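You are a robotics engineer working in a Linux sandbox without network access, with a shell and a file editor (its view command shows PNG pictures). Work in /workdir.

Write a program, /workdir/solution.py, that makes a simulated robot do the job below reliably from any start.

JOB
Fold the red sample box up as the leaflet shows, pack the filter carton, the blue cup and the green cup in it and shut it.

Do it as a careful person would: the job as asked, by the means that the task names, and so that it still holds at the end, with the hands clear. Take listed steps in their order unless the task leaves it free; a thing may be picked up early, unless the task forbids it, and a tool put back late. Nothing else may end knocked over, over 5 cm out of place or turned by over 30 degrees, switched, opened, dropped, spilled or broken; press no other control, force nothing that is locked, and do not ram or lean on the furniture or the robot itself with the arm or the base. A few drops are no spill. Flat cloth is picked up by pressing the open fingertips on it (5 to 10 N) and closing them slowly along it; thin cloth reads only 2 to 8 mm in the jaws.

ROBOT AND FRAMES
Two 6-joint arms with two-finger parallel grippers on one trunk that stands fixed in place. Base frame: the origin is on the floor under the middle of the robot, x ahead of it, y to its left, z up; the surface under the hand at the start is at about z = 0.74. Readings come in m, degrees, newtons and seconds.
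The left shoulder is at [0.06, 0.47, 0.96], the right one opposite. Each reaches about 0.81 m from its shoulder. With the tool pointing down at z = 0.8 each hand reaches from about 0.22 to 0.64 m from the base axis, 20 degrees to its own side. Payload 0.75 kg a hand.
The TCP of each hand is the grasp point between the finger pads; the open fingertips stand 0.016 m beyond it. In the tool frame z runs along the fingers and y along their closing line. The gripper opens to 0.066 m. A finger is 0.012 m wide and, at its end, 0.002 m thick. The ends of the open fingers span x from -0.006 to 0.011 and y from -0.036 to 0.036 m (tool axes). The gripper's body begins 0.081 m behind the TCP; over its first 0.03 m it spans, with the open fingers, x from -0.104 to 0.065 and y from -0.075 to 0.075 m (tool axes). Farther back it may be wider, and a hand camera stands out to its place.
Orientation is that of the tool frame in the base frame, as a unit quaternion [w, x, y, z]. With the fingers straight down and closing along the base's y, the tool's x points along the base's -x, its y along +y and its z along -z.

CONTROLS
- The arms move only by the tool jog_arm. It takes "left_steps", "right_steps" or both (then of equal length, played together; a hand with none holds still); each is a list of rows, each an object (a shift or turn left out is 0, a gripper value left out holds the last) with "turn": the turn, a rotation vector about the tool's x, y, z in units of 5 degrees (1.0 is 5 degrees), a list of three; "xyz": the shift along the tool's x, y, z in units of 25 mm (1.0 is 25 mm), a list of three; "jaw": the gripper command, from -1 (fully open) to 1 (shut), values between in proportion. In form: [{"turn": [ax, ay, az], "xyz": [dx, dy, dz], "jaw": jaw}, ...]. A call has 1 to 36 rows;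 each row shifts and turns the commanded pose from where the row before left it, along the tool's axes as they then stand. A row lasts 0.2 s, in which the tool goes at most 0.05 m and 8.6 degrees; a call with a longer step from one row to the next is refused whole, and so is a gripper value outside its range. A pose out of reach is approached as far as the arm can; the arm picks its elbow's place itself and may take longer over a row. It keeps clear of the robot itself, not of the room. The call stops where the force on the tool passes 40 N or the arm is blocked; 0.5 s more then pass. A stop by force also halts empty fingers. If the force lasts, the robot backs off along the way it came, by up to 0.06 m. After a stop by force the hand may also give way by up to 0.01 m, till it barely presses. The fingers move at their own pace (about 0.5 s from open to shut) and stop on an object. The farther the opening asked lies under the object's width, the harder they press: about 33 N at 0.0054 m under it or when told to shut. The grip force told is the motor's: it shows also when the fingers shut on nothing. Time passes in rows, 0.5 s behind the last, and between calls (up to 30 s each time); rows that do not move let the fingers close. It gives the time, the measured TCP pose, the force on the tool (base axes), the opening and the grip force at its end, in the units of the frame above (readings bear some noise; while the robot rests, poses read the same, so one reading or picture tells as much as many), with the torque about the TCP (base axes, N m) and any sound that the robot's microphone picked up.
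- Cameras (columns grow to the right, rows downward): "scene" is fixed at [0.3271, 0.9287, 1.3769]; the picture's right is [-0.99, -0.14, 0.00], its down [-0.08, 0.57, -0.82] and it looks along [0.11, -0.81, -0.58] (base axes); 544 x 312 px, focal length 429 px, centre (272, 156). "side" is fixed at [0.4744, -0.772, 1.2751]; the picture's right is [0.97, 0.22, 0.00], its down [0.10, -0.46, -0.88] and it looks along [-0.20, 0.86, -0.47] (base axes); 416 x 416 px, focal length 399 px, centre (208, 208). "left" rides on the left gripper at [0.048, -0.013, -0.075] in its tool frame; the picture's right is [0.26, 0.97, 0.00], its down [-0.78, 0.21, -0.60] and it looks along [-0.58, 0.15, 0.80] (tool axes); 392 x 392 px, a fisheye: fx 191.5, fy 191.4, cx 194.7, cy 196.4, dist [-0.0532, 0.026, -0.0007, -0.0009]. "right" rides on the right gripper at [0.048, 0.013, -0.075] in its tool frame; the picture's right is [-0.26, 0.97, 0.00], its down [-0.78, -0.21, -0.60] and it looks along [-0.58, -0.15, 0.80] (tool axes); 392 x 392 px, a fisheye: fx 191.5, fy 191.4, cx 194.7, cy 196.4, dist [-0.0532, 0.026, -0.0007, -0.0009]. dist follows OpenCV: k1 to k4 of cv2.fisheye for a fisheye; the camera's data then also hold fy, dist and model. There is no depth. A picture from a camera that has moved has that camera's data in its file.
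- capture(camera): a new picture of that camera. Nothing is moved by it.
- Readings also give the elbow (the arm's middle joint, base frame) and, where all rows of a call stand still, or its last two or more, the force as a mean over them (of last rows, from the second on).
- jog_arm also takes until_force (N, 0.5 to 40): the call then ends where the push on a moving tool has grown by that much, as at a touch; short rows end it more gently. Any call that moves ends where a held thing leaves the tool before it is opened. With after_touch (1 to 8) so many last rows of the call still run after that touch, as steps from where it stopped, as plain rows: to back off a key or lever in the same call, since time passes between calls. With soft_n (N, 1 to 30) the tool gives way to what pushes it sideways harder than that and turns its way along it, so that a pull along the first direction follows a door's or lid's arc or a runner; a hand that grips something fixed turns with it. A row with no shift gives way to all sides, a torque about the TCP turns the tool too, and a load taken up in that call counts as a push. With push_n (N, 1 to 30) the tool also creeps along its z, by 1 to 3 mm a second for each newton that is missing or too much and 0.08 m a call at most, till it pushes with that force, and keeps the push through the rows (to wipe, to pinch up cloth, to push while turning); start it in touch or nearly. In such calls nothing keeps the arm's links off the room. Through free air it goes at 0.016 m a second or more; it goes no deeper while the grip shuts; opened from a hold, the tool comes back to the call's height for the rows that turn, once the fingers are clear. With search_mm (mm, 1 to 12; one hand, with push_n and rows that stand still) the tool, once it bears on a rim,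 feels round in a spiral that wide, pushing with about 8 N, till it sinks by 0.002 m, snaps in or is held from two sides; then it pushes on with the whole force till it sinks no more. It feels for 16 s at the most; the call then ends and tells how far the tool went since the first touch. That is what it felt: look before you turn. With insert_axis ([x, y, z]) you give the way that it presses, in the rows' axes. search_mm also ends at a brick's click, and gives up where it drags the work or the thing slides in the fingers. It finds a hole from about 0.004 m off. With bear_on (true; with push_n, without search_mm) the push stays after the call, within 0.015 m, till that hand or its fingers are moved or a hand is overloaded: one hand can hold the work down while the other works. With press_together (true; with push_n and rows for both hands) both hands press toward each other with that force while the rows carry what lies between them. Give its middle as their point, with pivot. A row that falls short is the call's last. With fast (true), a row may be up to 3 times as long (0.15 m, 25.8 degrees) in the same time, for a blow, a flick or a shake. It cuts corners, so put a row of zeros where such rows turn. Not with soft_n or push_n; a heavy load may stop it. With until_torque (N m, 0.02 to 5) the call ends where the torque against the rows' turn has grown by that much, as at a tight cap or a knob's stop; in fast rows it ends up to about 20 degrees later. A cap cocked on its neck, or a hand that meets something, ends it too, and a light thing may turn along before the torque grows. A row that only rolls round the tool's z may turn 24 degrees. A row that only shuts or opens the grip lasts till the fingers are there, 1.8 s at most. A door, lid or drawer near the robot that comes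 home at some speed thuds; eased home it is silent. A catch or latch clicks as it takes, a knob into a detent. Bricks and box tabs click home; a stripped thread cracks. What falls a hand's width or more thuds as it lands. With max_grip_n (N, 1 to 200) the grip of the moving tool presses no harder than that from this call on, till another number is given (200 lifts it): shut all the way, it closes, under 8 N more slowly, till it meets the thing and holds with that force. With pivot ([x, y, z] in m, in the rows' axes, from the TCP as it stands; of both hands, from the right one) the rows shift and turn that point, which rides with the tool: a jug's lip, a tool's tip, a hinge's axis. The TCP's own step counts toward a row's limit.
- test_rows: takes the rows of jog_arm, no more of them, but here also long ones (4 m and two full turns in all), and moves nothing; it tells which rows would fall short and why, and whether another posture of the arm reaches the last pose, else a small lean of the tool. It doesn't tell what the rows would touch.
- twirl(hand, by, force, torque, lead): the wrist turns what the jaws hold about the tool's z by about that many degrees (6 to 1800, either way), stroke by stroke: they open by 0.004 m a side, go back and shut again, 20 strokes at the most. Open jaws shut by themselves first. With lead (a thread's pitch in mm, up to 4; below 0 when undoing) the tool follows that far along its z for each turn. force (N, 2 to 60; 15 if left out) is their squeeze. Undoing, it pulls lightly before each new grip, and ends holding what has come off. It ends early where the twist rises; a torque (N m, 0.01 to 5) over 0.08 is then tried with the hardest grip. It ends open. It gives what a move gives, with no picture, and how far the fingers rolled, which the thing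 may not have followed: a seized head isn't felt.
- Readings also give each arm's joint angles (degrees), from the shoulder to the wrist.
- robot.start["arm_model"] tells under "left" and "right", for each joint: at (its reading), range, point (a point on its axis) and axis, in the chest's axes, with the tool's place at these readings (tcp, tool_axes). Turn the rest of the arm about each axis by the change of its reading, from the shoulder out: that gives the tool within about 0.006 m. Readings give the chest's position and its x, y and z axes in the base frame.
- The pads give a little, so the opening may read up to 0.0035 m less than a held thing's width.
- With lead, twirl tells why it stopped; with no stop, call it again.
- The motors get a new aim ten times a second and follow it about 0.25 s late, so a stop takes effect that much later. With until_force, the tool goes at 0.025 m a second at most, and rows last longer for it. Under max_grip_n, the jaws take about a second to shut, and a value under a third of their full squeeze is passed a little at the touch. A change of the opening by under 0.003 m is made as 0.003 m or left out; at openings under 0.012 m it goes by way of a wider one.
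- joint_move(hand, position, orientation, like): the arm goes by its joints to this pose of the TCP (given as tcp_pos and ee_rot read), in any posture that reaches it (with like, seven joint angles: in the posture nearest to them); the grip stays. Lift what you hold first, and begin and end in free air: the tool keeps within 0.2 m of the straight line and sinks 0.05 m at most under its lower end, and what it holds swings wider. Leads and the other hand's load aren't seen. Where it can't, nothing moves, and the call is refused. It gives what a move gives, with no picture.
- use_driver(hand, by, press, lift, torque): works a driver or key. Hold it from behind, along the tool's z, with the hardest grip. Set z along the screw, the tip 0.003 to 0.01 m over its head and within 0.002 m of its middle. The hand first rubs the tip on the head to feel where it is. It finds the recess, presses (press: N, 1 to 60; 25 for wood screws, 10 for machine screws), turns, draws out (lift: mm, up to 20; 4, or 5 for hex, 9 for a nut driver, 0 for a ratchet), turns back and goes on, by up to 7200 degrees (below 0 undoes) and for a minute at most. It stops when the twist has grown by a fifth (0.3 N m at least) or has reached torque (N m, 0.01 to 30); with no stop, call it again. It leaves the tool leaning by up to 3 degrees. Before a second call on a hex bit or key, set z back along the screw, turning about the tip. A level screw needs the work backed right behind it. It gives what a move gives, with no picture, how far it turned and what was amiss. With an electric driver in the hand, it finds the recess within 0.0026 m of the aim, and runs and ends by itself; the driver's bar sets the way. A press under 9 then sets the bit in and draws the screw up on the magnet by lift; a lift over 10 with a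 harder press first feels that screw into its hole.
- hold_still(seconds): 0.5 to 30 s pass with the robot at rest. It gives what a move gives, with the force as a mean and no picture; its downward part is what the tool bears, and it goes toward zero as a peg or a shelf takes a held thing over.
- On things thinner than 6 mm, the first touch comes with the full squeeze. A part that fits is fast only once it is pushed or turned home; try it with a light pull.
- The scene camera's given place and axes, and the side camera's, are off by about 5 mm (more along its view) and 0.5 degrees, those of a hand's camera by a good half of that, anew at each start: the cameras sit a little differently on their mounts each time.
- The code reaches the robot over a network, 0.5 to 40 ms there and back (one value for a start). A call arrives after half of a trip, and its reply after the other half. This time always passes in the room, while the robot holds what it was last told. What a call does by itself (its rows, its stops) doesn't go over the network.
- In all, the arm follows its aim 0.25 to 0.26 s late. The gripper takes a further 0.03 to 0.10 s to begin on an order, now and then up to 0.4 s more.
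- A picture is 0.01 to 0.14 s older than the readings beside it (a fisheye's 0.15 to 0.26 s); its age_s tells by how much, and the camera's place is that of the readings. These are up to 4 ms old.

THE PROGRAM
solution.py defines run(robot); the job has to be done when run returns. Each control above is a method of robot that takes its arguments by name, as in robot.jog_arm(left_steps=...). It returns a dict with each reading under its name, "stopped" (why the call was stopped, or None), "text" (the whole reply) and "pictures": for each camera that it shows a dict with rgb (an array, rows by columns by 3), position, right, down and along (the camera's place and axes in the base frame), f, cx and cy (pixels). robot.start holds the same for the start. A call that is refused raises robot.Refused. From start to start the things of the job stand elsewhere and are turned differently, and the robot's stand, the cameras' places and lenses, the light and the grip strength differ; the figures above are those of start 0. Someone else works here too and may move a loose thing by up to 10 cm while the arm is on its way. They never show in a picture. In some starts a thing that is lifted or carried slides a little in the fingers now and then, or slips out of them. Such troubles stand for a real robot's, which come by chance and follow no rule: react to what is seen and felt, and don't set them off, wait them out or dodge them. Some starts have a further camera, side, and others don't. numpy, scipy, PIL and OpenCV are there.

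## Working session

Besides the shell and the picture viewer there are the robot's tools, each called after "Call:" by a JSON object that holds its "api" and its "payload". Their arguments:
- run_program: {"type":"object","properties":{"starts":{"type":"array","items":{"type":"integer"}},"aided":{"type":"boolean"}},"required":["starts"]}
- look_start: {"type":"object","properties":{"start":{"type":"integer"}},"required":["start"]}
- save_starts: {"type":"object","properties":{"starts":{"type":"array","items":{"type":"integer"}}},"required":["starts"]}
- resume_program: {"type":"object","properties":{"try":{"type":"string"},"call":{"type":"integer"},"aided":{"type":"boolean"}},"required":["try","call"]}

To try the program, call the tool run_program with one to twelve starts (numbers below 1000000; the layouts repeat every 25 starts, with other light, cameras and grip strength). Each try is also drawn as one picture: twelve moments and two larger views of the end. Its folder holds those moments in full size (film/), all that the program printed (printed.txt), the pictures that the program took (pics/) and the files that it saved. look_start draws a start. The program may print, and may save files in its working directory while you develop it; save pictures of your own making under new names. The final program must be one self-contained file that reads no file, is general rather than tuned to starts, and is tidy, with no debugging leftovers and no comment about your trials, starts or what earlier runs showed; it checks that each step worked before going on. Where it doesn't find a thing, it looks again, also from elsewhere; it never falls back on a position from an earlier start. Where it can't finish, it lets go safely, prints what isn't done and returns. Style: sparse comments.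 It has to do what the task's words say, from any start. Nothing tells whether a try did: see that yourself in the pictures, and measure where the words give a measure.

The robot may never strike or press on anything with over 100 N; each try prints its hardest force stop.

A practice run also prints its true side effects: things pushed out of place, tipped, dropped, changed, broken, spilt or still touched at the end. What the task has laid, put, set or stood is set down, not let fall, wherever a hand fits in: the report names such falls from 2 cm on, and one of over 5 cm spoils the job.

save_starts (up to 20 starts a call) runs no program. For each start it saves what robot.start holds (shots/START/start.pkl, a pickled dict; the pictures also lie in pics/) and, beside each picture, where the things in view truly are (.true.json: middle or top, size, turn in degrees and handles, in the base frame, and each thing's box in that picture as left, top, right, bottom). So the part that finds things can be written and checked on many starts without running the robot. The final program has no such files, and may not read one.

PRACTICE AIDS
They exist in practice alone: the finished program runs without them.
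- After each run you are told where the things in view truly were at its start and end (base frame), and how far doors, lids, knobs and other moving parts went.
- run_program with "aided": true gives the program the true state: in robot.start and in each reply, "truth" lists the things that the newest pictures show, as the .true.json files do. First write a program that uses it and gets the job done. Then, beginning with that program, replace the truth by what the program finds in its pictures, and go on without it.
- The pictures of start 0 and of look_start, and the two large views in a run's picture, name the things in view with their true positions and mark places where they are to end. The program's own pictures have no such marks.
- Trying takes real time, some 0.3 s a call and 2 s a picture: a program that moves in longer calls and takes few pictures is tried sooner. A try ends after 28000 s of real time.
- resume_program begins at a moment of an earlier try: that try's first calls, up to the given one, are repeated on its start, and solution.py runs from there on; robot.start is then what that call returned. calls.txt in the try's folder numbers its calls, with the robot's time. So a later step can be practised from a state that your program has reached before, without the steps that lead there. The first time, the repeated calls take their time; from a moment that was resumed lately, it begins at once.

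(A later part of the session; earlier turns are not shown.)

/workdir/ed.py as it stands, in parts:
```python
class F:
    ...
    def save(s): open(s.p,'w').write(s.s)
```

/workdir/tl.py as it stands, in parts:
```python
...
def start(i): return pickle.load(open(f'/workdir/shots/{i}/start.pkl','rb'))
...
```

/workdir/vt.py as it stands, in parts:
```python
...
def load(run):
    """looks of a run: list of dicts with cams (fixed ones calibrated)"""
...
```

View /workdir/v/m_098.png

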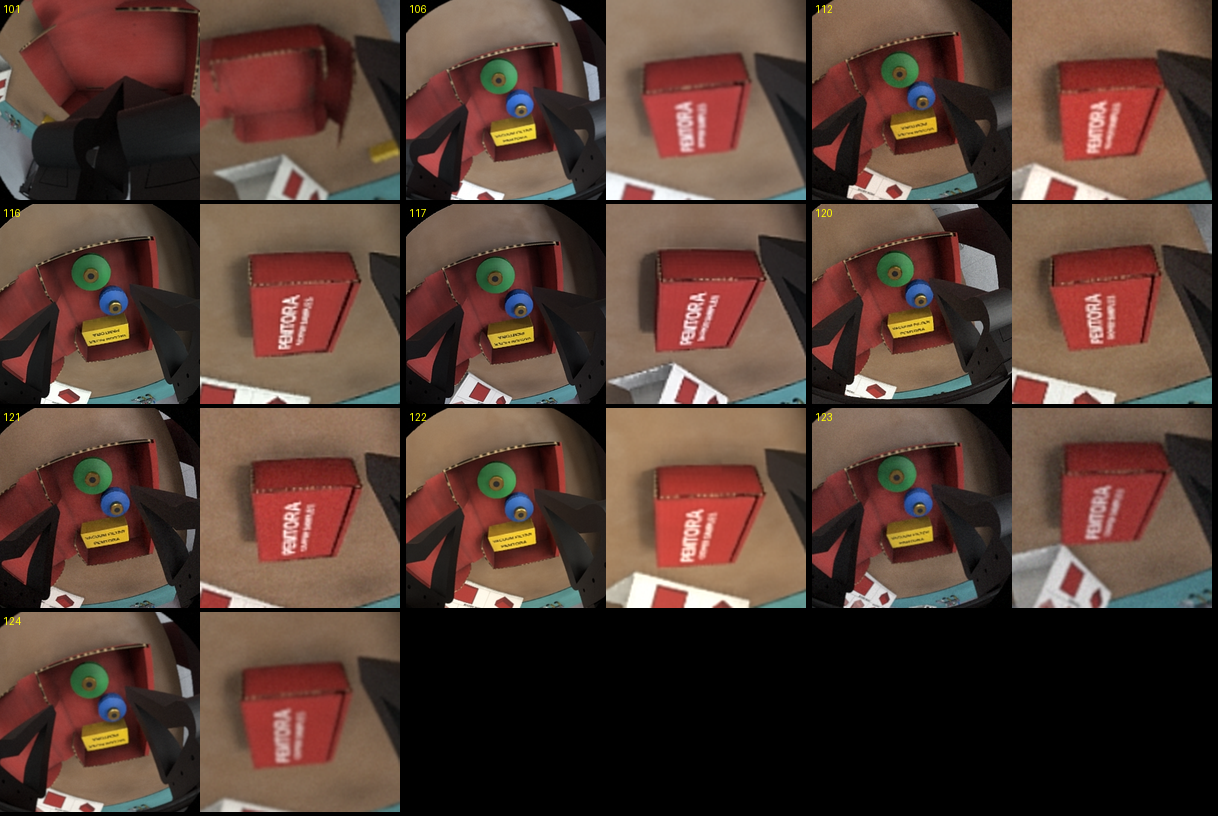

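```bash
cd /workdir && cat show.py | head -60; ls runs/098_start101; ls runs/098_start101/pics | grep -v json | sed -n 520,640p | tr '\n' ' '
```

```text
import argparse,glob
from tl import *
for f in sorted(glob.glob('/workdir/src/[abc]_*.py')): exec(open(f).read())
def cam(r): c=Camera.__new__(Camera); c.__dict__.update(r['camera']); return c
if __name__=='__main__':
    ap=argparse.ArgumentParser(); ap.add_argument('cams'); ap.add_argument('-c',type=int,default=4); ap.add_argument('-s',type=int,default=392); ap.add_argument('-p',type=float,nargs=4,default=[0,0,40,170]); ap.add_argument('-r'); ap.add_argument('-k',default=':'); ap.add_argument('-t'); ap.add_argument('-m',action='store_true')
    a=ap.parse_args(); d=sorted(glob.glob(f'/workdir/runs/{a.r}*'))[-1] if a.r else None
    R=[r for r in rec(d) if r['cam'] in a.cams.split(',') and (not a.t or any(t in str(r['tag']) for t in a.t.split(',')))]
    idx=list(range(len(R))); idx=eval(f'idx[{a.k}]') if ':' in a.k else eval(f'[{a.k}]'); ims=[]
    for i in idx:
        r=R[i]; c=cam(r); box=Box(*(r['belief'][0] if r['pose'] is None else r['pose'])); box.angles.update(r['angles'] or r['belief'][1]); f=a.s/392; o=np.zeros(2); h=a.s
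        if c.dist is None:
            P=box.world(*a.p[:3]); w=c.f[0]*a.p[3]/np.linalg.norm(P-c.p); f=a.s/(2*w); h=int(a.s*.8); o=vec(a.s/2,h*.55)-f*c.project(P)
        im=cv2.warpAffine(c.rgb,np.array([[f,0,o[0]],[0,f,o[1]]]),(a.s,h),flags=cv2.INTER_CUBIC); im=(255*(im/255.)**0.7).astype(np.uint8)
        if a.m:
            for k,(Rk,t) in box.frames().items():
                if k: 
                    for u in c.project(along(np.c_[PANELS[k][3],np.full(len(PANELS[k][3]),1.5)],4,True)[0]@Rk.T+t)*f+o: cv2.circle(im,(int(u[0]+.5),int(u[1]+.5)),0,(0,255,255),-1)
        ims.append(im)
    sheet(ims,a.c,'/workdir/v/a.png',size=(a.s,max(i.shape[0] for i in ims)),labels=[f"{i} {R[i]['tag']}" for i in idx])
calls.txt
film
film.png
pics
printed.txt
solution.py
```

```bash
cd /workdir && ls runs/098_start101/pics | sed -n 1,8p; ls runs/098_start101/film; cat > t58.py <<'EOF'
import sys,glob,json,cv2,numpy as np
from PIL import Image
d=sys.argv[1]; nums=[int(x) for x in sys.argv[2].split(',')]; cols=int(sys.argv[3]) if len(sys.argv)>3 else 4
P=np.array([0.36,-0.08,0.78]); hw=0.2
ims=[]
for n in nums:
    f=glob.glob(f'{d}/pics/{n:03d}_*.png')
    if not f: print('none',n); continue
    f=f[0]; im=np.array(Image.open(f).convert('RGB')); c=json.load(open(f[:-4]+'.json'))
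    if 'scene' in f or 'side' in f:
        q=P-np.array(c['position']); z=q@np.array(c['along']); fl=c['f']
        u=np.array([c['cx']+fl*(q@np.array(c['right']))/z,c['cy']+fl*(q@np.array(c['down']))/z]); k=392/(2*fl*hw/z); o=196-k*u
        im=cv2.warpAffine(im,np.array([[k,0,o[0]],[0,k,o[1]]]),(392,392),flags=cv2.INTER_CUBIC)
    im=(255*(im/255.)**0.7).astype(np.uint8).copy()
    cv2.putText(im,f.split('/')[-1][:-4],(4,14),0,0.5,(255,255,0),1); ims.append(im)
while len(ims)%cols: ims.append(np.zeros_like(ims[0]))
Image.fromarray(np.vstack([np.hstack(ims[i:i+cols]) for i in range(0,len(ims),cols)])).save('v/a.png')
EOF
python3 t58.py runs/098_start101 565,566,567,568,572,573,574,575,580,581,582,583
```

```text
000_left.json
000_left.png
000_right.json
000_right.png
000_scene.json
000_scene.png
000_side.json
000_side.png
00_0s.png
01_143s.png
02_438s.png
03_618s.png
04_753s.png
05_895s.png
06_1101s.png
07_1297s.png
08_1388s.png
09_1474s.png
10_1587s.png
11_1676s.png
```

View /workdir/v/a.png

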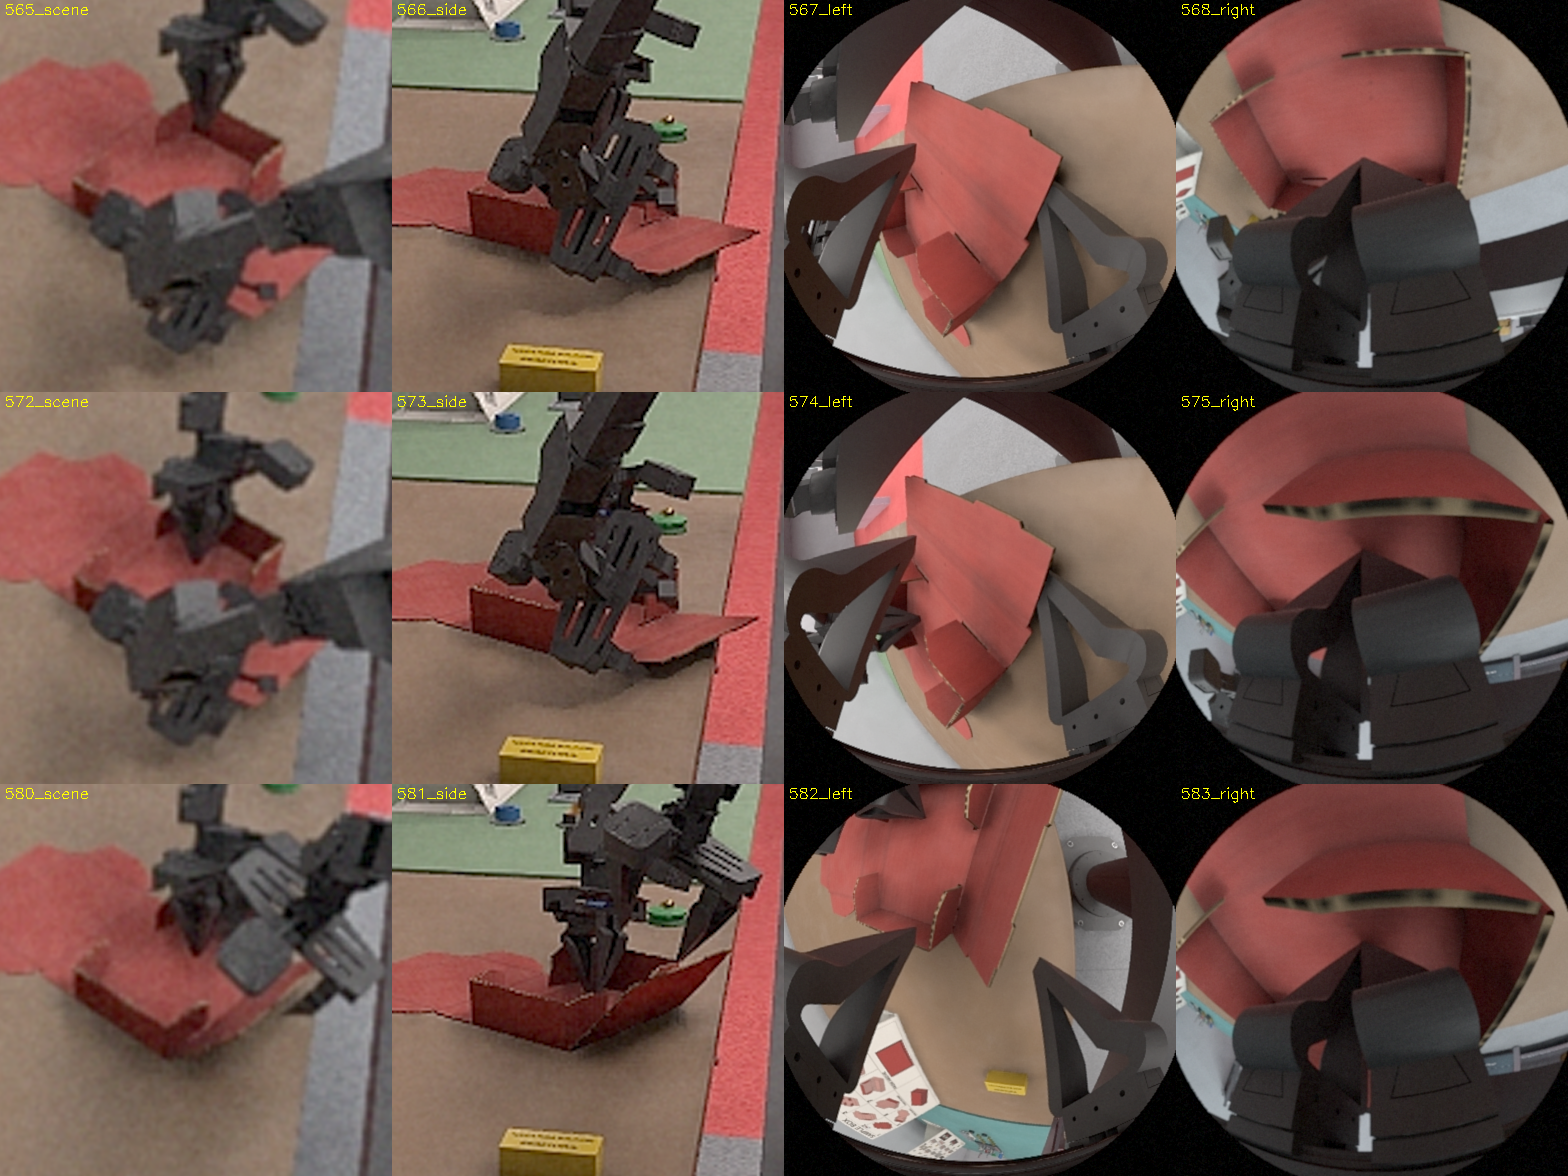

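```bash
cd /workdir && ls runs/098_start101/pics | grep png | sed -n 584,640p | tr '\n' ' '; python3 t58.py runs/098_start101 610,611,612,613,625,626,627,628,631,632,633,634
```

```text
(no output)
```

View /workdir/v/a.png

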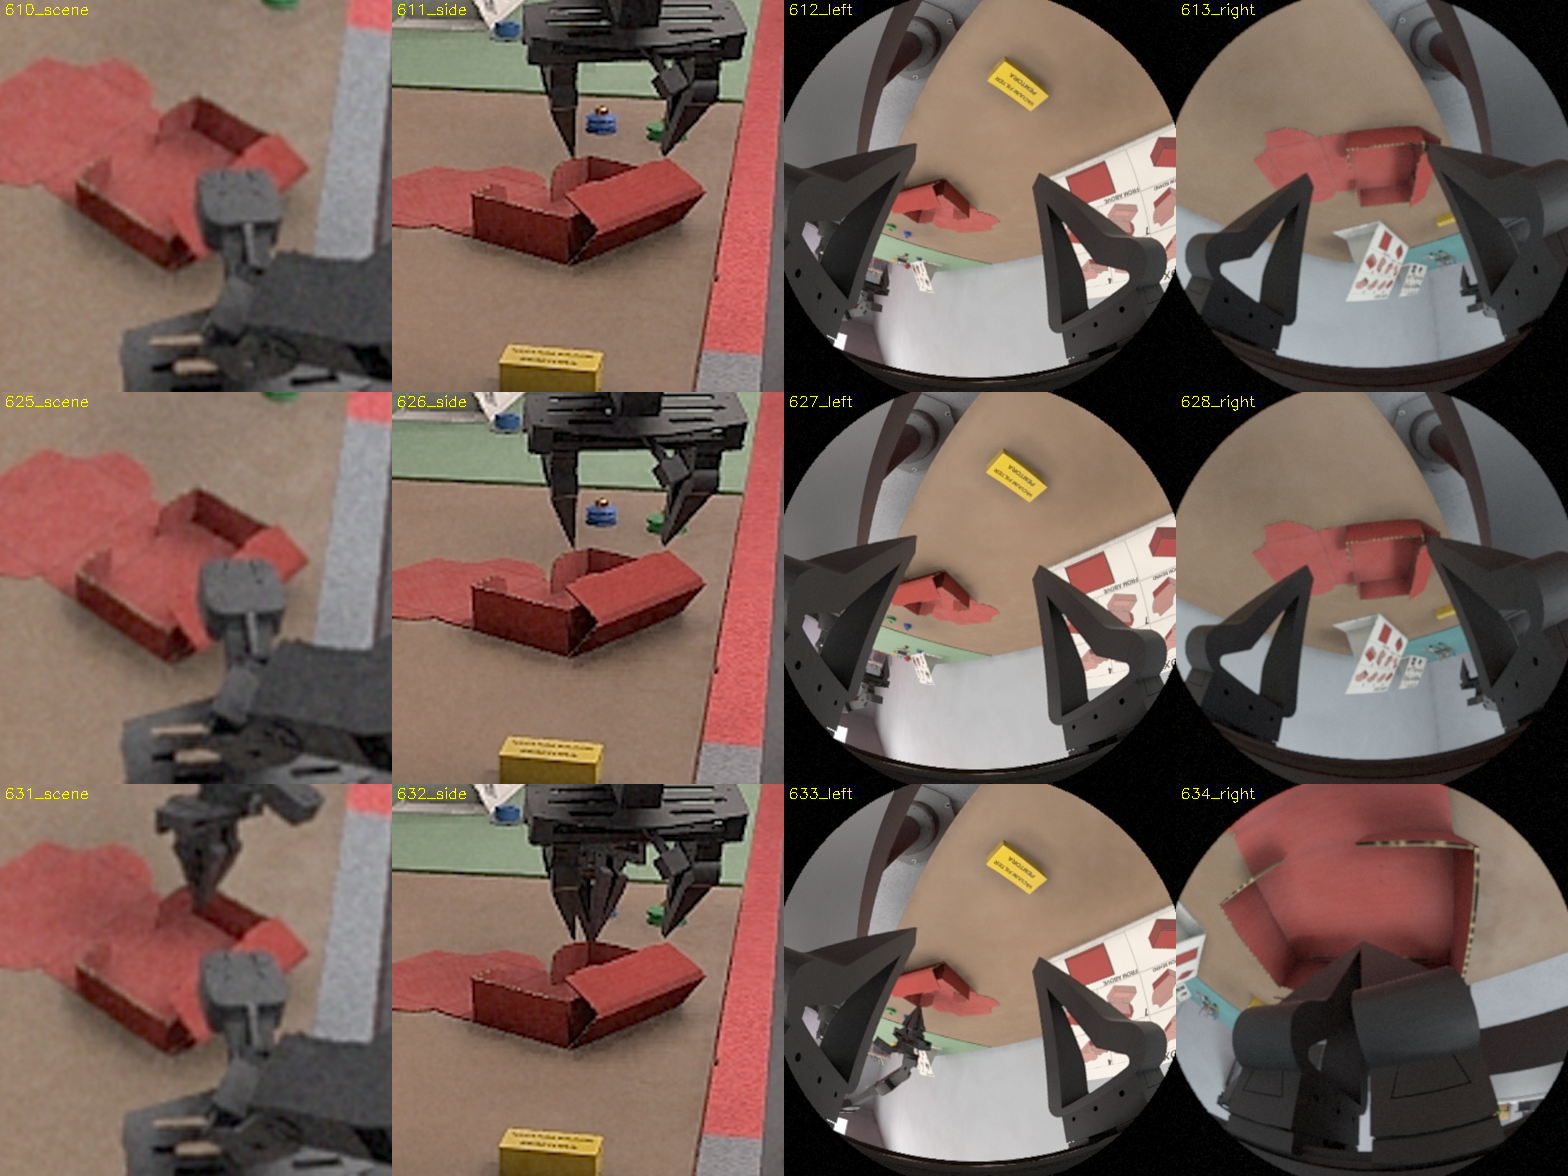

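```bash
cd /workdir && cat src/e_robot.py
```

```text
# ---------------------------------------------------------------- moving

PLATE = vec(-300, -700, 767), vec(186, 700, 843)
TALL = 270.0
ATTEMPTS = 5
ASTRAY = vec(0.9, 2.4, 1.7, 1.8, 1.5, 2.2)


class Stopped(Failed):
    pass


class Hands:
    """Both arms, what stands round them, and moves that keep clear of it."""

    def __init__(self, robot):
        self.robot, self.sounds = robot, ''
        self.left, self.right = self.arms = [Arm(name, robot.start) for name in SIGN]
        self.box, self.items = Box(380, -60, 0), {name: Item(name) for name in SIZES}
        self.obstacles, self.in_hand, self.holder = None, None, self.left
        self.lens = {name: Camera(picture) for name, picture in robot.start['pictures'].items()}
        self.fixed = {name: np.zeros(6) for name in self.lens if name not in SIGN}  # each fixed camera's correction

    def other(self, arm):
        return self.left if arm is self.right else self.right

    def take(self, reply):
        for arm in self.arms:
            arm.read(reply)
        self.sounds += str(reply.get('heard') or '')
        return reply

    def wait(self, seconds):
        self.take(self.robot.hold_still(seconds=seconds))

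    def picture(self, name):
        camera = Camera(self.robot.capture(camera=name)['pictures'][name])
        if name in SIGN:
            camera.p, camera.R = getattr(self, name).camera_pose()
        else:
            camera.move(self.fixed[name])
        return camera

    def pictures(self):
        self.wait(0.5)
        return [self.picture(name) for name in (*self.fixed, *SIGN)]

    def send(self, steps, rest=0, **options):
        """Plays each arm's steps (joints, opening, push, point pushed with), then rest rows that stand still."""
        steps = {arm: s + [s[-1]] * rest for arm, s in steps.items()}
        done, count = 0, len(next(iter(steps.values())))
        for _ in range(30):
            rows = {arm.name + '_steps': [arm.row(*step) for step in s[done:done + 36]] for arm, s in steps.items()}
            reply = self.take(self.robot.jog_arm(**rows, **options))
            stopped = reply['stopped']
            if 'out of reach' in reply['text']:
                for arm in steps:
                    arm.restart()
                raise Stopped('a hand does not reach')
            if stopped:
                # A stop drops the commands of both arms. Card that gives way in the jaws causes one, too.
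                steps = {arm: steps.get(arm) or [(arm.aim, arm.gap, arm.push, arm.at)] * count for arm in self.arms}
                for arm in self.arms:
                    arm.restart()
                if 'left the tool' not in stopped or any(arm.carrying for arm in self.arms):
                    break
            done += max(int(re.search(r'row (\d+)', stopped + ' row 1')[1]) - 1, 0) if stopped else 36
            if done >= count:
                return
        raise Stopped(stopped)

    def move(self, paths, pace=12, rest=0):
        """Takes each arm straight through its list of ways, pace mm a row."""
        steps = {arm: [(arm.aim, arm.gap, arm.push)] for arm in paths}
        for ways in zip(*paths.values()):
            legs = [(arm, way, *arm.pose(steps[arm][-1][0]), *steps[arm][-1][1:3]) for arm, way in zip(paths, ways)]
            n = max(max(1, np.linalg.norm(way.tcp - p) / pace, np.linalg.norm(rotvec(R.T @ way.R)) / 5,
                        np.linalg.norm(way.push - push) / 4) for _, way, p, R, _, push in legs)
            for t in np.linspace(0, 1, int(np.ceil(n)) + 1)[1:]:
                for arm, way, p, R, gap, push in legs:
                    turn, point = R @ rot(rotvec(R.T @ way.R) * t), p + R @ way.at
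                    q = arm.joints(point + (way.point - point) * t - turn @ way.at, turn)
                    opening = gap if way.gap is None else gap + (way.gap - gap) * t
                    steps[arm].append((q, opening, push + (way.push - push) * t, way.at))
        self.send({arm: s[1:] for arm, s in steps.items()}, rest)

    def grip(self, arm, gap, force=200):
        self.send({arm: [(arm.aim, gap, arm.push, arm.at)]}, 2, max_grip_n=force)

    def settle(self, arm, within=1.0):
        for _ in range(4):
            if np.linalg.norm(arm.pose()[0] - arm.pose(arm.aim)[0]) < within:
                break
            arm.correct()
            self.send({arm: [(arm.aim, arm.gap)]}, 1)

    def room_distance(self, points):
        near = block_distance(points, *PLATE)
        beside = map_coordinates(self.obstacles, ((points - GROUND[0, 0])[..., :2] / CELL).T, order=1, mode='nearest')
        near = np.minimum(near, np.maximum(beside.T, points[..., 2] - TABLE - TALL))
        for name, item in self.items.items():
            if name != self.in_hand:
                near = np.minimum(near, item.distance(points))
        return near

    def clearance(self, arm, q):
        points, other = arm.body(q), self.other(arm)
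        return min(points[:, 2].min() - TABLE, self.room_distance(points).min(), self.box.distance(points).min(),
                   apart((*arm.pose(q), arm.gap), (*other.pose(other.aim), other.gap)))

    def travel(self, arm, way, rest=0):
        """Through free air to a way, by the joints and over whatever lies between."""
        if way.gap is not None and way.gap < arm.gap:
            arm.gap = way.gap
        ends = [arm.pose(arm.aim), (way.tcp, way.R)]
        home = unit((shoulder(arm.side) - way.tcp) * [1, 1, 0])
        best, route = -np.inf, None
        for shift in (0 * Z, 40 * Z, 80 * Z, 140 * Z, 80 * Z + 80 * home, 200 * Z + 60 * home):
            stops = [arm.aim, *(arm.joints(p + shift, R) for p, R in ends), arm.joints(*ends[1])]
            path = np.vstack([np.linspace(a, b, 2 + int(self.rows_between(arm, a, b)))[1:]
                              for a, b in zip(stops, stops[1:]) if abs(b - a).max() > 1e-3] or [stops[-1]])
            room = np.array([self.clearance(arm, q) for q in [arm.aim, *path]])
            places = np.array([arm.pose(q)[0] for q in [arm.aim, *path]])
            need = np.minimum(*(room[end] + np.linalg.norm(places - places[end], axis=1) / 4 for end in (0, -1)))
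            score = (room - np.minimum(need, 22)).min() - 5 * max(0, 15 - path[:, 2].min())
            if score > best:
                best, route = score, path
            if score > -2:
                break
        if best < -2: log('TIGHT', arm.name, best)
        steps = [(q, arm.gap) for q in route]
        if way.gap is not None and way.gap != arm.gap:
            steps += [(route[-1], way.gap)] * 3
        self.send({arm: steps}, rest)
        if (abs(arm.q - arm.aim) > ASTRAY).any():
            self.align(arm, arm.aim)
        elif way.tcp[2] < TABLE + 190:
            arm.learn()

    def align(self, arm, q):
        """Sets the arm's command anew: rows are relative, so one that fell short shifts all later ones."""
        p, R = forward(arm.side, q - arm.middle)
        self.take(self.robot.joint_move(hand=arm.name, position=(p / 1000).tolist(), like=arm.readings,
                                        orientation=np.roll(Rotation.from_matrix(R).as_quat(), 1).tolist()))
        arm.restart()
        arm.sent, arm.aim = q - arm.middle, q

    @staticmethod
    def rows_between(arm, a, b):
        v = np.array([jacobian(arm.side, q) @ (b - a) for q in (a, (a + b) / 2, b)])
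        return max(np.linalg.norm(v[:, :3], axis=1).max() / 30, np.linalg.norm(v[:, 3:], axis=1).max() / 6.5,
                   abs(b - a).max() / 7)

    def park(self, arm):
        self.travel(arm, Way(vec(290, 310 * arm.side, 950), tool(-70 * arm.side, 22), gap=OPEN))

    def let_go(self):
        """Takes the hands off whatever they touch, the one that holds the box last; an item in the jaws is set down."""
        for arm in self.arms:
            arm.restart()
        for arm in (self.other(self.holder), self.holder):
            p, R = arm.pose()
            if arm.carrying and arm.width > 25:
                with contextlib.suppress(Stopped):
                    self.move({arm: [Way(p + Z * (TABLE + 12 - arm.where(tip(0, 0))[2]), R)]}, 4)
            if arm.carrying:
                self.items[self.in_hand].pose, self.in_hand, arm.carrying = None, None, False
            self.grip(arm, min(max(arm.width + 12, 24), OPEN))
            p, R = arm.pose()
            self.move({arm: [Way(p - 45 * R[:, 2] + 10 * Z, R)]}, 8)
            self.say('backed', arm)
            self.park(arm)
            self.align(arm, arm.aim)
            self.say('parked', arm)

    def rate(self, arm, ways, beside=(), clear=False, floor=-np.inf):
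        """The least room that the ways leave to joint limits, surroundings, the other hand and (clear) the box."""
        joints = np.array([arm.joints(way.tcp, way.R) for way in ways])
        room = min(30, 2 * min(map(slack, joints)), 120 - abs(np.diff(joints, axis=0)).max(initial=0))
        for way in ways:
            if room > floor:
                gap = way.gap or 0.0
                points = way.tcp + hull(gap) @ way.R.T
                room = min(room, self.room_distance(points).min(), points[hull(gap)[:, 2] < -40, 2].min() - TABLE,
                           *(apart((way.tcp, way.R, gap), (w.tcp, w.R, w.gap or 0.0)) for w in beside))
                if clear and way is ways[0]:
                    edges = folded(self.box.stacked(), OWNER, EDGE)
                    edges = edges[edges[:, 2] > way.point[2] + 8]
                    room = min(room, 2 * self.box.distance(points[points[:, 2] > way.point[2] + 15]).min(),
                               2 * tool_distance((edges - way.tcp) @ way.R, gap).min(initial=30))
        return room

    def choose(self, arm, plan, *options, beside=(), clear=False, enough=30):
        """Of the plan's options, each in order of preference, those that leave most room."""
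        best, choice = -np.inf, None
        for index in sorted(itertools.product(*(range(len(o)) for o in options)), key=sum):
            values = [o[i] for o, i in zip(options, index)]
            if enough - sum(index) > best:
                room = min(enough, self.rate(arm, plan(*values), beside, clear, best + sum(index))) - sum(index)
                if room > best:
                    best, choice = room, values
        log('choice', arm.name, choice, best)
        return choice


# ---------------------------------------------------------------- looking

VIEWS = ((-50, 0, 0), (-75, 15, 70), (-50, 30, 110), (-30, 10, -40), (-85, 35, -90), (-85, 15, -130))


class Eyes(Hands):
    def view_of(self, arm, R, points, heights):
        """A clear pose, turned as R, from which the hand's camera sees most of the points."""
        camera = copy.copy(self.lens[arm.name])
        centre, best, choice = points.mean(0), -np.inf, None
        for dx, dy, z in itertools.product(range(-200, 121, 40), range(-80, 241, 40), heights):
            way = Way(vec(centre[0] + dx, centre[1] + dy * arm.side, TABLE + z), R, gap=OPEN)
            camera.p, camera.R = way.tcp + R @ arm.mount[0], R @ arm.mount[1]
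            pixels = camera.project(points)
            seen = camera.covers(pixels, 15) & ((pixels[:, 1] < 140) | (abs(pixels[:, 0] - 195) < 60))
            score = (seen * np.minimum(1, 230 / np.linalg.norm(points - camera.p, axis=1)) ** 2).mean()
            if (score > max(best, 0) and slack(arm.joints(way.tcp, R)) >= 0
                    and self.clearance(arm, arm.joints(way.tcp, R)) > 35):
                best, choice = score, way
        return choice

    def views(self, points, turns=VIEWS[:1], heights=(170, 210)):
        """Each hand's pictures of the points, with its joint readings."""
        shots = []
        for arm in self.arms:
            for azimuth, tilt, roll in turns:
                way = self.view_of(arm, tool(azimuth * arm.side, tilt, roll * arm.side), points, heights)
                if way:
                    self.travel(arm, way, rest=3)
                    shots.append((arm, arm.q, self.picture(arm.name)))
            self.park(arm)
        return shots

    def look(self, *unsure, span=120, guesses=({},), more=()):
        """Updates the items, the box's pose and the unsure creases; returns how much the pose has changed."""
        cameras = [*more, *self.pictures()]
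        for name, item in self.items.items():
            item.locate(cameras, self.in_hand == name)
        box, seen = self.box, follow([Sight(camera) for camera in cameras], self.box, unsure, span, guesses)
        if seen is None:
            raise Failed('the box is not to be seen')
        change, box.pose, box.angles = seen.pose - box.pose, seen.pose, seen.angles
        return np.linalg.norm(change * (1, 1, 2))

    def check(self, *unsure):
        """A last look before touching the box."""
        if self.look(*unsure, span=16) > 14:
            raise Failed('the box has moved')

    def seek(self, item):
        ring = np.c_[COMPASS.T * 120, np.full(24, TABLE)]
        for spot in (self.box.pose * (1, 1, 0), (430, -380, 0), (430, 240, 0)):
            if item.pose is None:
                item.locate([shot[2] for shot in self.views(ring + spot)])
        if item.pose is None:
            raise Failed(f'the {item.name} is not to be seen')

    def inspect(self, creases):
        """A thorough look from both sides, taking nothing for granted about the creases."""
        guesses = [{}] + [dict.fromkeys(creases, angle) for angle in (0.0, 50.0, 89.0) if creases]
        with contextlib.suppress(Failed):
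            self.look(*creases, guesses=guesses)
        shots = self.views(folded(self.box.stacked(), *FACES), VIEWS[:2])
        self.look(*creases, guesses=guesses, more=[shot[2] for shot in shots])
        for item in self.items.values():
            self.seek(item)

    def find_blank(self, cameras):
        self.box.pose = search_pose([Sight(camera) for camera in cameras], Box(380, -60, 0), vec(220, 280, 80))
        self.obstacles = map_obstacles(cameras, self.box, self.items.values())

    def calibrate(self, shots):
        """Fits the arms' errors and the blank's pose to the hands' pictures; tells whether they agree."""
        fingers = {}
        for arm in self.arms:
            cameras = [camera for a, _, camera in shots if a is arm]
            if len(cameras) < 3:
                return False
            move, firmness = arm.fit_fingers(cameras)
            fingers[arm] = move, weights(firmness, vec(0.4, 0.4, 0.4, 0.1, 0.1, 0.1))
        for search in (10, 3):
            views = []
            for arm, q, camera in shots:
                camera.p, camera.R = arm.camera_pose(q)
                found = sight_blank(camera, self.box, search)
                if found:
                    camera.move(found[0])
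                    views.append((arm, q, (self.box.local(camera.p), self.box.R.T @ camera.R),
                                  weights(found[1], vec(0.4, 0.4, 0.4, 0.08, 0.08, 0.08))))
            self.box.pose, misfits = fit_arms(self.arms, views, fingers, self.box.pose)
        log('cal', self.box.pose, misfits)
        return all(sum(view[0] is arm and misfit < 6 for view, misfit in zip(views, misfits)) >= 3 for arm in self.arms)

    def align_cameras(self, before, after):
        """Corrects the fixed cameras by the blank's outline; tells whether it lay still between their pictures."""
        rim, moves = self.box.world(RIM), {}
        for name, first, last in zip(self.fixed, before, after):
            found = [sight_blank(camera, self.box, 2, (1, 0.6)) for camera in (first, last)]
            if all(found):
                moves[name] = found[1][0]
                if abs(first.project(rim, found[0][0]) - last.project(rim, found[1][0])).mean() > 0.6:
                    return False
        log('fixed', *moves.items())
        if moves:
            self.fixed = moves
        return bool(moves)

    def survey(self):
        """Finds the flat blank and measures the errors of the arms and the cameras against its outline."""
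        self.find_blank(self.lens.values())
        for arm in self.arms:
            self.align(arm, arm.q)
        for _ in range(ATTEMPTS):
            try:
                for arm in self.arms:
                    arm.offsets = np.zeros(18)
                    self.park(arm)
                before = self.pictures()
                self.find_blank(before)
                shots = self.views(self.box.world(RIM), VIEWS, (110, 150))
                if self.calibrate(shots) and self.align_cameras(before, self.pictures()):
                    break
            except Stopped:
                self.let_go()
        else:
            raise Failed('the flat blank could not be measured')
        cameras = [shot[2] for shot in shots] + self.pictures()
        for item in self.items.values():
            item.locate(cameras)
        self.obstacles = map_obstacles(cameras, self.box, self.items.values())
        for item in self.items.values():
            self.seek(item)
```

```bash
cd /workdir && cat > solution.py <<'EOF'
def run(robot):
    print(robot.start['text'][:1500])
    for c in ('scene', 'side', 'left', 'right'):
        robot.capture(camera=c)
EOF
```

```text
(no output)
```

Call:
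{"api": "resume_program", "payload": {"try": "098_start101", "call": 569}}

```text
start 101: the program ran to its end; ended at 876 s after 4 calls; force stops 1, the hardest at 40 N; side effects: sample box front is still touched; sample box inner is still touched; picture: runs/099_start101/film.png
truly, at the start (base frame, m): red sample box middle [0.368, -0.151, 0.741], turned -58.0 degrees; filter carton middle [0.369, 0.101, 0.755], turned -177.0 degrees; red sample box inside top [0.369, -0.15, 0.743], turned -58.0 degrees; blue cup middle [0.601, -0.297, 0.756], turned -9.0 degrees; green cup middle [0.466, -0.361, 0.754], turned -52.0 degrees; red sample box left side middle [0.307, -0.052, 0.741], turned to 0.0 degrees (shut 90.0, open 0.0); red sample box left back ear middle [0.382, -0.006, 0.741], turned to 0.0 degrees (shut 90.0, open 0.0); red sample box left front ear middle [0.23, -0.099, 0.741], turned to -0.0 degrees (shut 90.0, open 0.0); red sample box front wall middle [0.292, -0.198, 0.741], turned to -0.0 degrees (shut 90.0, open 0.0); red sample box back wall middle [0.443, -0.105, 0.741], turned to -0.0 degrees (shut 90.0, open 0.0); red sample box left lid wing middle [0.462, 0.03, 0.741], turned to 0.0 degrees (shut 90.0, open 0.0); red sample box wall top middle [0.268, -0.212, 0.741], turned to -0.0 degrees (shut 90.0, open 0.0); red sample box inner wall middle [0.245, -0.227, 0.741], turned to -0.0 degrees (shut 90.0, open 0.0); red sample box right front ear middle [0.352, -0.297, 0.741], turned to -0.0 degrees (shut 90.0, open 0.0); red sample box lid middle [0.514, -0.061, 0.741], turned to -0.0 degrees (shut 90.0, open 0.0); red sample box right side middle [0.429, -0.25, 0.741], turned to 0.0 degrees (shut 90.0, open 0.0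)
truly, at the end (base frame, m): red sample box middle [0.373, -0.089, 0.742], turned -118.0 degrees; filter carton middle [0.337, 0.301, 0.755], turned 180.0 degrees; red sample box inside top [0.374, -0.089, 0.743], turned -118.0 degrees; green cup middle [0.318, -0.489, 0.754], turned -61.0 degrees; red sample box inner wall middle [0.331, -0.066, 0.772], turned to 74.0 degrees (shut 90.0, open 0.0); red sample box front wall middle [0.316, -0.058, 0.767], turned to 87.8 degrees (shut 90.0, open 0.0); red sample box right side middle [0.33, -0.17, 0.766], turned to 88.4 degrees (shut 90.0, open 0.0); red sample box wall top middle [0.318, -0.059, 0.792], turned to 77.6 degrees (shut 90.0, open 0.0); red sample box right back ear middle [0.398, -0.175, 0.767], turned to 86.4 degrees (shut 90.0, open 0.0); red sample box left side middle [0.416, -0.007, 0.766], turned to 88.4 degrees (shut 90.0, open 0.0); red sample box back wall middle [0.451, -0.13, 0.741], turned to 0.2 degrees (shut 90.0, open 0.0); red sample box left back ear middle [0.459, -0.061, 0.767], turned to 84.8 degrees (shut 90.0, open 0.0); red sample box lid middle [0.525, -0.17, 0.741], turned to -0.0 degrees (shut 90.0, open 0.0); red sample box right lid wing middle [0.478, -0.264, 0.742], turned to 0.5 degrees (shut 90.0, open 0.0); red sample box left lid wing middle [0.577, -0.078, 0.742], turned to 0.8 degrees (shut 90.0, open 0.0); red sample box lid flap middle [0.595, -0.207, 0.742], turned to 0.1 degrees (shut 90.0, open 0.0)
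truly, parts that move: red sample box left side turns from 90 (shut) to 0 (open) degrees: 0 at the start, 0 to 142.1 on the way, 88.4 at the end; red sample box left back ear turns from 90 (shut) to 0 (open) degrees: 0 at the start, -16.5 to 143.6 on the way, 84.8 at the end; red sample box left front ear turns from 90 (shut) to 0 (open) degrees: -0 at the start, -16.6 to 146.3 on the way, 89.4 at the end; red sample box front wall turns from 90 (shut) to 0 (open) degrees: -0 at the start, -0 to 91 on the way, 87.8 at the end; red sample box back wall turns from 90 (shut) to 0 (open) degrees: -0 at the start, -1.8 to 2.1 on the way, 0.2 at the end; red sample box left lid wing turns from 90 (shut) to 0 (open) degrees: 0 at the start, 0 to 0.9 on the way, 0.8 at the end; red sample box wall top turns from 90 (shut) to 0 (open) degrees: -0 at the start, -0.1 to 97.6 on the way, 77.6 at the end; red sample box inner wall turns from 90 (shut) to 0 (open) degrees: -0 at the start, -0.1 to 78.9 on the way, 74 at the end
time_s: 876.2
left_tcp_pos: [0.3521, -0.0234, 0.7682]
left_ee_rot: [0.01, -0.532, 0.847, 0.001]
left_force: [4.7, -7.9, -5.0]
left_mean force: [2.58, -4.65, -5.12]
left_moment: [0.25, 0.0, -0.01]
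left_gripper_width: 0.0319
left_gripper_force: 1.0
left_joint angles: [59.7, 59.5, 0.0, 48.7, -1.1, 72.0, 124.3]
left_elbow: [0.2051, 0.221, 1.0609]
right_tcp_pos: [0.3658, -0.1348, 0.7615]
right_ee_rot: [-0.17, 0.955, -0.231, -0.074]
right_force: [0.9, 0.1, 0.2]
right_mean force: [0.88, 1.0, 0.32]
right_moment: [0.09, -0.15, -0.15]
right_gripper_width: 0.0
right_gripper_force: 0.1
right_joint angles: [39.6, 34.1, 0.0, 105.2, 33.9, 34.5, -140.4]
right_elbow: [0.228, -0.3311, 1.175]
left joints allow a turn about the tool's z of: [300.0, -50.0]
chest position: [0.0003, -0.0, 0.9599]
chest axes: [[1.0, 0.0, 0.0], [0.0, 1.0, 0.0], [0.0, 0.0, 1.0]]
stops so far: 1, the hardest at 40 N
```

Call:
{"api": "resume_program", "payload": {"try": "098_start101", "call": 568}}

```text
start 101: the program ran to its end; ended at 875 s after 4 calls; force stops 1, the hardest at 40 N; side effects: sample box front is still touched; sample box inner is still touched; picture: runs/100_start101/film.png
truly, at the start (base frame, m): red sample box middle [0.368, -0.151, 0.741], turned -58.0 degrees; filter carton middle [0.369, 0.101, 0.755], turned -177.0 degrees; red sample box inside top [0.369, -0.15, 0.743], turned -58.0 degrees; blue cup middle [0.601, -0.297, 0.756], turned -9.0 degrees; green cup middle [0.466, -0.361, 0.754], turned -52.0 degrees; red sample box left side middle [0.307, -0.052, 0.741], turned to 0.0 degrees (shut 90.0, open 0.0); red sample box left back ear middle [0.382, -0.006, 0.741], turned to 0.0 degrees (shut 90.0, open 0.0); red sample box left front ear middle [0.23, -0.099, 0.741], turned to -0.0 degrees (shut 90.0, open 0.0); red sample box front wall middle [0.292, -0.198, 0.741], turned to -0.0 degrees (shut 90.0, open 0.0); red sample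 box back wall middle [0.443, -0.105, 0.741], turned to -0.0 degrees (shut 90.0, open 0.0); red sample box left lid wing middle [0.462, 0.03, 0.741], turned to 0.0 degrees (shut 90.0, open 0.0); red sample box wall top middle [0.268, -0.212, 0.741], turned to -0.0 degrees (shut 90.0, open 0.0); red sample box inner wall middle [0.245, -0.227, 0.741], turned to -0.0 degrees (shut 90.0, open 0.0); red sample box right front ear middle [0.352, -0.297, 0.741], turned to -0.0 degrees (shut 90.0, open 0.0); red sample box lid middle [0.514, -0.061, 0.741], turned to -0.0 degrees (shut 90.0, open 0.0); red sample box right side middle [0.429, -0.25, 0.741], turned to 0.0 degrees (shut 90.0, open 0.0)
truly, at the end (base frame, m): red sample box middle [0.377, -0.091, 0.742], turned -119.0 degrees; filter carton middle [0.337, 0.301, 0.755], turned 180.0 degrees; red sample box inside top [0.378, -0.091, 0.743], turned -119.0 degrees; green cup middle [0.318, -0.489, 0.754], turned -61.0 degrees; red sample box inner wall middle [0.331, -0.066, 0.768], turned to 81.9 degrees (shut 90.0, open 0.0); red sample box front wall middle [0.32, -0.06, 0.766], turned to 88.6 degrees (shut 90.0, open 0.0); red sample box right side middle [0.333, -0.171, 0.766], turned to 88.9 degrees (shut 90.0, open 0.0); red sample box wall top middle [0.323, -0.061, 0.791], turned to 83.6 degrees (shut 90.0, open 0.0); red sample box right back ear middle [0.401, -0.177, 0.766], turned to 86.6 degrees (shut 90.0, open 0.0); red sample box left side middle [0.421, -0.01, 0.766], turned to 88.9 degrees (shut 90.0, open 0.0); red sample box back wall middle [0.455, -0.133, 0.741], turned to 0.3 degrees (shut 90.0, open 0.0); red sample box left back ear middle [0.463, -0.064, 0.766], turned to 85.0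 degrees (shut 90.0, open 0.0); red sample box lid middle [0.528, -0.173, 0.742], turned to -0.1 degrees (shut 90.0, open 0.0); red sample box right lid wing middle [0.48, -0.267, 0.742], turned to 0.5 degrees (shut 90.0, open 0.0); red sample box left lid wing middle [0.581, -0.082, 0.742], turned to 0.8 degrees (shut 90.0, open 0.0); red sample box lid flap middle [0.598, -0.211, 0.742], turned to 0.1 degrees (shut 90.0, open 0.0)
truly, parts that move: red sample box left side turns from 90 (shut) to 0 (open) degrees: 0 at the start, 0 to 142.1 on the way, 88.9 at the end; red sample box left back ear turns from 90 (shut) to 0 (open) degrees: 0 at the start, -16.5 to 143.6 on the way, 85 at the end; red sample box left front ear turns from 90 (shut) to 0 (open) degrees: -0 at the start, -16.6 to 146.3 on the way, 89.4 at the end; red sample box front wall turns from 90 (shut) to 0 (open) degrees: -0 at the start, -0 to 91 on the way, 88.6 at the end; red sample box back wall turns from 90 (shut) to 0 (open) degrees: -0 at the start, -1.8 to 2.1 on the way, 0.3 at the end; red sample box left lid wing turns from 90 (shut) to 0 (open) degrees: 0 at the start, 0 to 0.9 on the way, 0.8 at the end; red sample box wall top turns from 90 (shut) to 0 (open) degrees: -0 at the start, -0.1 to 97.6 on the way, 83.6 at the end; red sample box inner wall turns from 90 (shut) to 0 (open) degrees: -0 at the start, -0.1 to 81.9 on the way, 81.9 at the end
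time_s: 875.1
left_tcp_pos: [0.3516, -0.0229, 0.7675]
left_ee_rot: [0.011, -0.531, 0.847, 0.002]
left_force: [0.6, -1.3, 2.2]
left_mean force: [6.53, -7.7, -2.73]
left_moment: [-0.13, -0.35, 0.03]
left_gripper_width: 0.0198
left_gripper_force: 32.1
left_joint angles: [59.8, 59.5, 0.0, 48.8, -1.3, 72.0, 124.4]
left_elbow: [0.2051, 0.22, 1.0609]
right_tcp_pos: [0.3659, -0.1346, 0.7616]
right_ee_rot: [-0.171, 0.955, -0.231, -0.074]
right_force: [1.7, 0.8, 0.0]
right_mean force: [-1.2, -0.09, 18.51]
right_moment: [0.08, -0.13, -0.14]
right_gripper_width: 0.0
right_gripper_force: 0.1
right_joint angles: [39.6, 34.1, 0.0, 105.2, 34.0, 34.5, -140.5]
right_elbow: [0.228, -0.3311, 1.175]
left joints allow a turn about the tool's z of: [300.0, -50.0]
chest position: [0.0002, -0.0, 0.9599]
chest axes: [[1.0, 0.0, 0.0001], [0.0, 1.0, 0.0], [-0.0001, 0.0, 1.0]]
stops so far: 1, the hardest at 40 N
stopped in row 1 (right hand): the force on the tool passed its limit at 40 N (the readings are from after the stop); the commanded pose is now the measured one
```

```bash
cd /workdir && cp old/final_097.py solution.py; awk 'NR>=598 && NR<=1000' runs/098_start101/calls.txt | awk '{printf "%s@%d:%s ", $1,$2,substr($4,1,1)}'; echo; ls runs/098_start101/pics | grep scene.png | tr '\n' ' ' | sed 's/_scene.png//g'
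```

```text
598@959:j 599@960:h 600@960:c 601@960:c 602@960:c 603@960:c 604@964:j 605@965:j 606@966:j 607@973:j 608@975:j 609@977:j 610@978:j 611@979:j 612@981:j 613@982:j 614@983:j 615@984:j 616@985:j 617@985:j 618@987:j 619@988:j 620@990:j 621@991:j 622@992:j 623@995:j 624@999:j 625@1000:j 626@1001:j 627@1003:j 628@1004:j 629@1005:j 630@1006:j 631@1007:j 632@1009:j 633@1010:j 634@1011:j 635@1012:j 636@1014:j 637@1015:j 638@1016:j 639@1018:j 640@1019:j 641@1020:j 642@1021:j 643@1023:j 644@1024:j 645@1026:j 646@1027:j 647@1028:j 648@1029:j 649@1030:j 650@1032:j 651@1033:j 652@1036:j 653@1037:j 654@1038:j 655@1043:j 656@1044:h 657@1044:c 658@1044:c 659@1044:c 660@1044:c 661@1047:j 662@1050:j 663@1056:j 664@1057:j 665@1058:j 666@1060:j 667@1061:j 668@1062:j 669@1063:h 670@1063:c 671@1063:c 672@1063:c 673@1063:c 674@1080:j 675@1080:c 676@1085:j 677@1085:c 678@1088:j 679@1091:j 680@1091:c 681@1096:j 682@1096:c 683@1099:j 684@1100:h 685@1100:c 686@1100:c 687@1100:c 688@1100:c 689@1129:j 690@1132:j 691@1133:h 692@1133:c 693@1133:c 694@1133:c 695@1133:c 696@1137:j 697@1138:j 698@1139:j 699@1140:j 700@1141:j 701@1142:j 702@1143:h 703@1143:c 704@1143:c 705@1143:c 706@1143:c 707@1146:j 708@1147:j 709@1150:j 710@1151:h 711@1151:c 712@1151:c 713@1151:c 714@1151:c 715@1154:j 716@1155:j 717@1156:j 718@1163:j 719@1165:j 720@1167:j 721@1169:j 722@1170:j 723@1171:j 724@1172:j 725@1173:j 726@1174:j 727@1176:j 728@1177:j 729@1177:j 730@1178:j 731@1180:j 732@1181:j 733@1182:j 734@1184:j 735@1187:j 736@1190:j 737@1191:j 738@1192:j 739@1193:j 740@1194:j 741@1195:j 742@1197:j 743@1198:j 744@1200:j 745@1206:j 746@1207:j 747@1208:j 748@1210:j 749@1214:j 750@1215:j 751@1216:h 752@1216:c 753@1216:c 754@1216:c 755@1216:c 756@1232:j 757@1232:c 758@1236:j 759@1236:c 760@1239:j 761@1243:j 762@1243:c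 763@1248:j 764@1248:c 765@1250:j 766@1251:h 767@1251:c 768@1251:c 769@1251:c 770@1251:c 771@1279:j 772@1282:j 773@1283:h 774@1283:c 775@1283:c 776@1283:c 777@1283:c 778@1286:j 779@1287:j 780@1288:j 781@1290:j 782@1291:j 783@1292:j 784@1293:j 785@1294:j 786@1295:j 787@1296:j 788@1297:h 789@1297:c 790@1297:c 791@1297:c 792@1297:c 793@1299:j 794@1301:j 795@1303:j 796@1304:h 797@1304:c 798@1304:c 799@1304:c 800@1304:c 801@1307:j 802@1308:j 803@1310:j 804@1316:j 805@1318:j 806@1320:j 807@1322:j 808@1323:j 809@1324:j 810@1325:j 811@1326:j 812@1328:j 813@1329:j 814@1329:j 815@1330:j 816@1331:j 817@1333:j 818@1334:j 819@1335:j 820@1337:j 821@1340:j 822@1343:j 823@1344:j 824@1346:j 825@1347:j 826@1348:j 827@1350:j 828@1351:j 829@1353:j 830@1354:j 831@1355:j 832@1356:j 833@1358:j 834@1359:j 835@1360:j 836@1362:j 837@1363:j 838@1364:j 839@1365:j 840@1366:j 841@1368:j 842@1369:j 843@1371:j 844@1372:j 845@1373:j 846@1374:j 847@1376:j 848@1377:j 849@1380:j 850@1381:j 851@1383:j 852@1387:j 853@1388:h 854@1388:c 855@1388:c 856@1388:c 857@1388:c 858@1391:j 859@1393:j 860@1400:j 861@1401:j 862@1401:j 863@1402:j 864@1405:j 865@1406:j 866@1406:j 867@1407:h 868@1407:c 869@1407:c 870@1407:c 871@1407:c 872@1423:j 873@1423:c 874@1427:j 875@1427:c 876@1431:j 877@1434:j 878@1434:c 879@1439:j 880@1439:c 881@1442:j 882@1443:h 883@1443:c 884@1443:c 885@1443:c 886@1443:c 887@1469:j 888@1473:j 889@1474:h 890@1474:c 891@1474:c 892@1474:c 893@1474:c 894@1477:j 895@1479:j 896@1480:j 897@1481:j 898@1482:j 899@1483:j 900@1484:j 901@1485:h 902@1485:c 903@1485:c 904@1485:c 905@1485:c 906@1488:j 907@1489:j 908@1491:j 909@1492:h 910@1492:c 911@1492:c 912@1492:c 913@1492:c 914@1496:j 915@1497:j 916@1498:j 917@1500:j 918@1506:j 919@1508:j 920@1511:j 921@1512:j 922@1514:j 923@1515:j 924@1516:j 925@1517:j 926@1518:j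 927@1519:j 928@1521:j 929@1522:j 930@1523:j 931@1524:j 932@1525:j 933@1526:j 934@1528:j 935@1529:j 936@1531:j 937@1534:j 938@1537:j 939@1538:j 940@1539:j 941@1540:j 942@1541:j 943@1542:j 944@1544:j 945@1545:j 946@1547:j 947@1548:j 948@1550:j 949@1551:j 950@1552:j 951@1553:j 952@1555:j 953@1557:j 954@1558:j 955@1559:j 956@1560:j 957@1562:j 958@1563:j 959@1564:j 960@1565:j 961@1567:j 962@1568:j 963@1569:j 964@1571:j 965@1572:j 966@1573:j 967@1575:j 968@1576:j 969@1579:j 970@1580:j 971@1582:j 972@1586:j 973@1587:h 974@1587:c 975@1587:c 976@1587:c 977@1587:c 978@1590:j 979@1592:j 980@1599:j 981@1599:j 982@1600:j 983@1601:j 984@1603:j 985@1604:j 986@1605:j 987@1606:h 988@1606:c 989@1606:c 990@1606:c 991@1606:c 992@1621:j 993@1621:c 994@1625:j 995@1625:c 996@1629:j 997@1632:j 998@1632:c 999@1637:j 1000@1637:c 
000 007 046 051 057 077 084 1009 1023 1038 105 111 117 131 141 151 167 183 193 202 209 234 241 269 276 285 299 306 331 338 364 371 379 393 400 410 419 427 442 449 457 473 480 488 501 508 516 529 536 547 553 565 572 580 610 625 631 689 702 717 724 735 743 785 800 807 822 830 888 902 917 924 936 944 
```

```bash
cd /workdir && cat > solution.py <<'EOF'
def run(robot):
    print([l for l in robot.start['text'].split('\n') if any(k in l for k in ('force','width','stop','heard'))])
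    for c in ('scene', 'side', 'left', 'right'):
        robot.capture(camera=c)
EOF
cp solution.py diag.py
```

```text
(no output)
```

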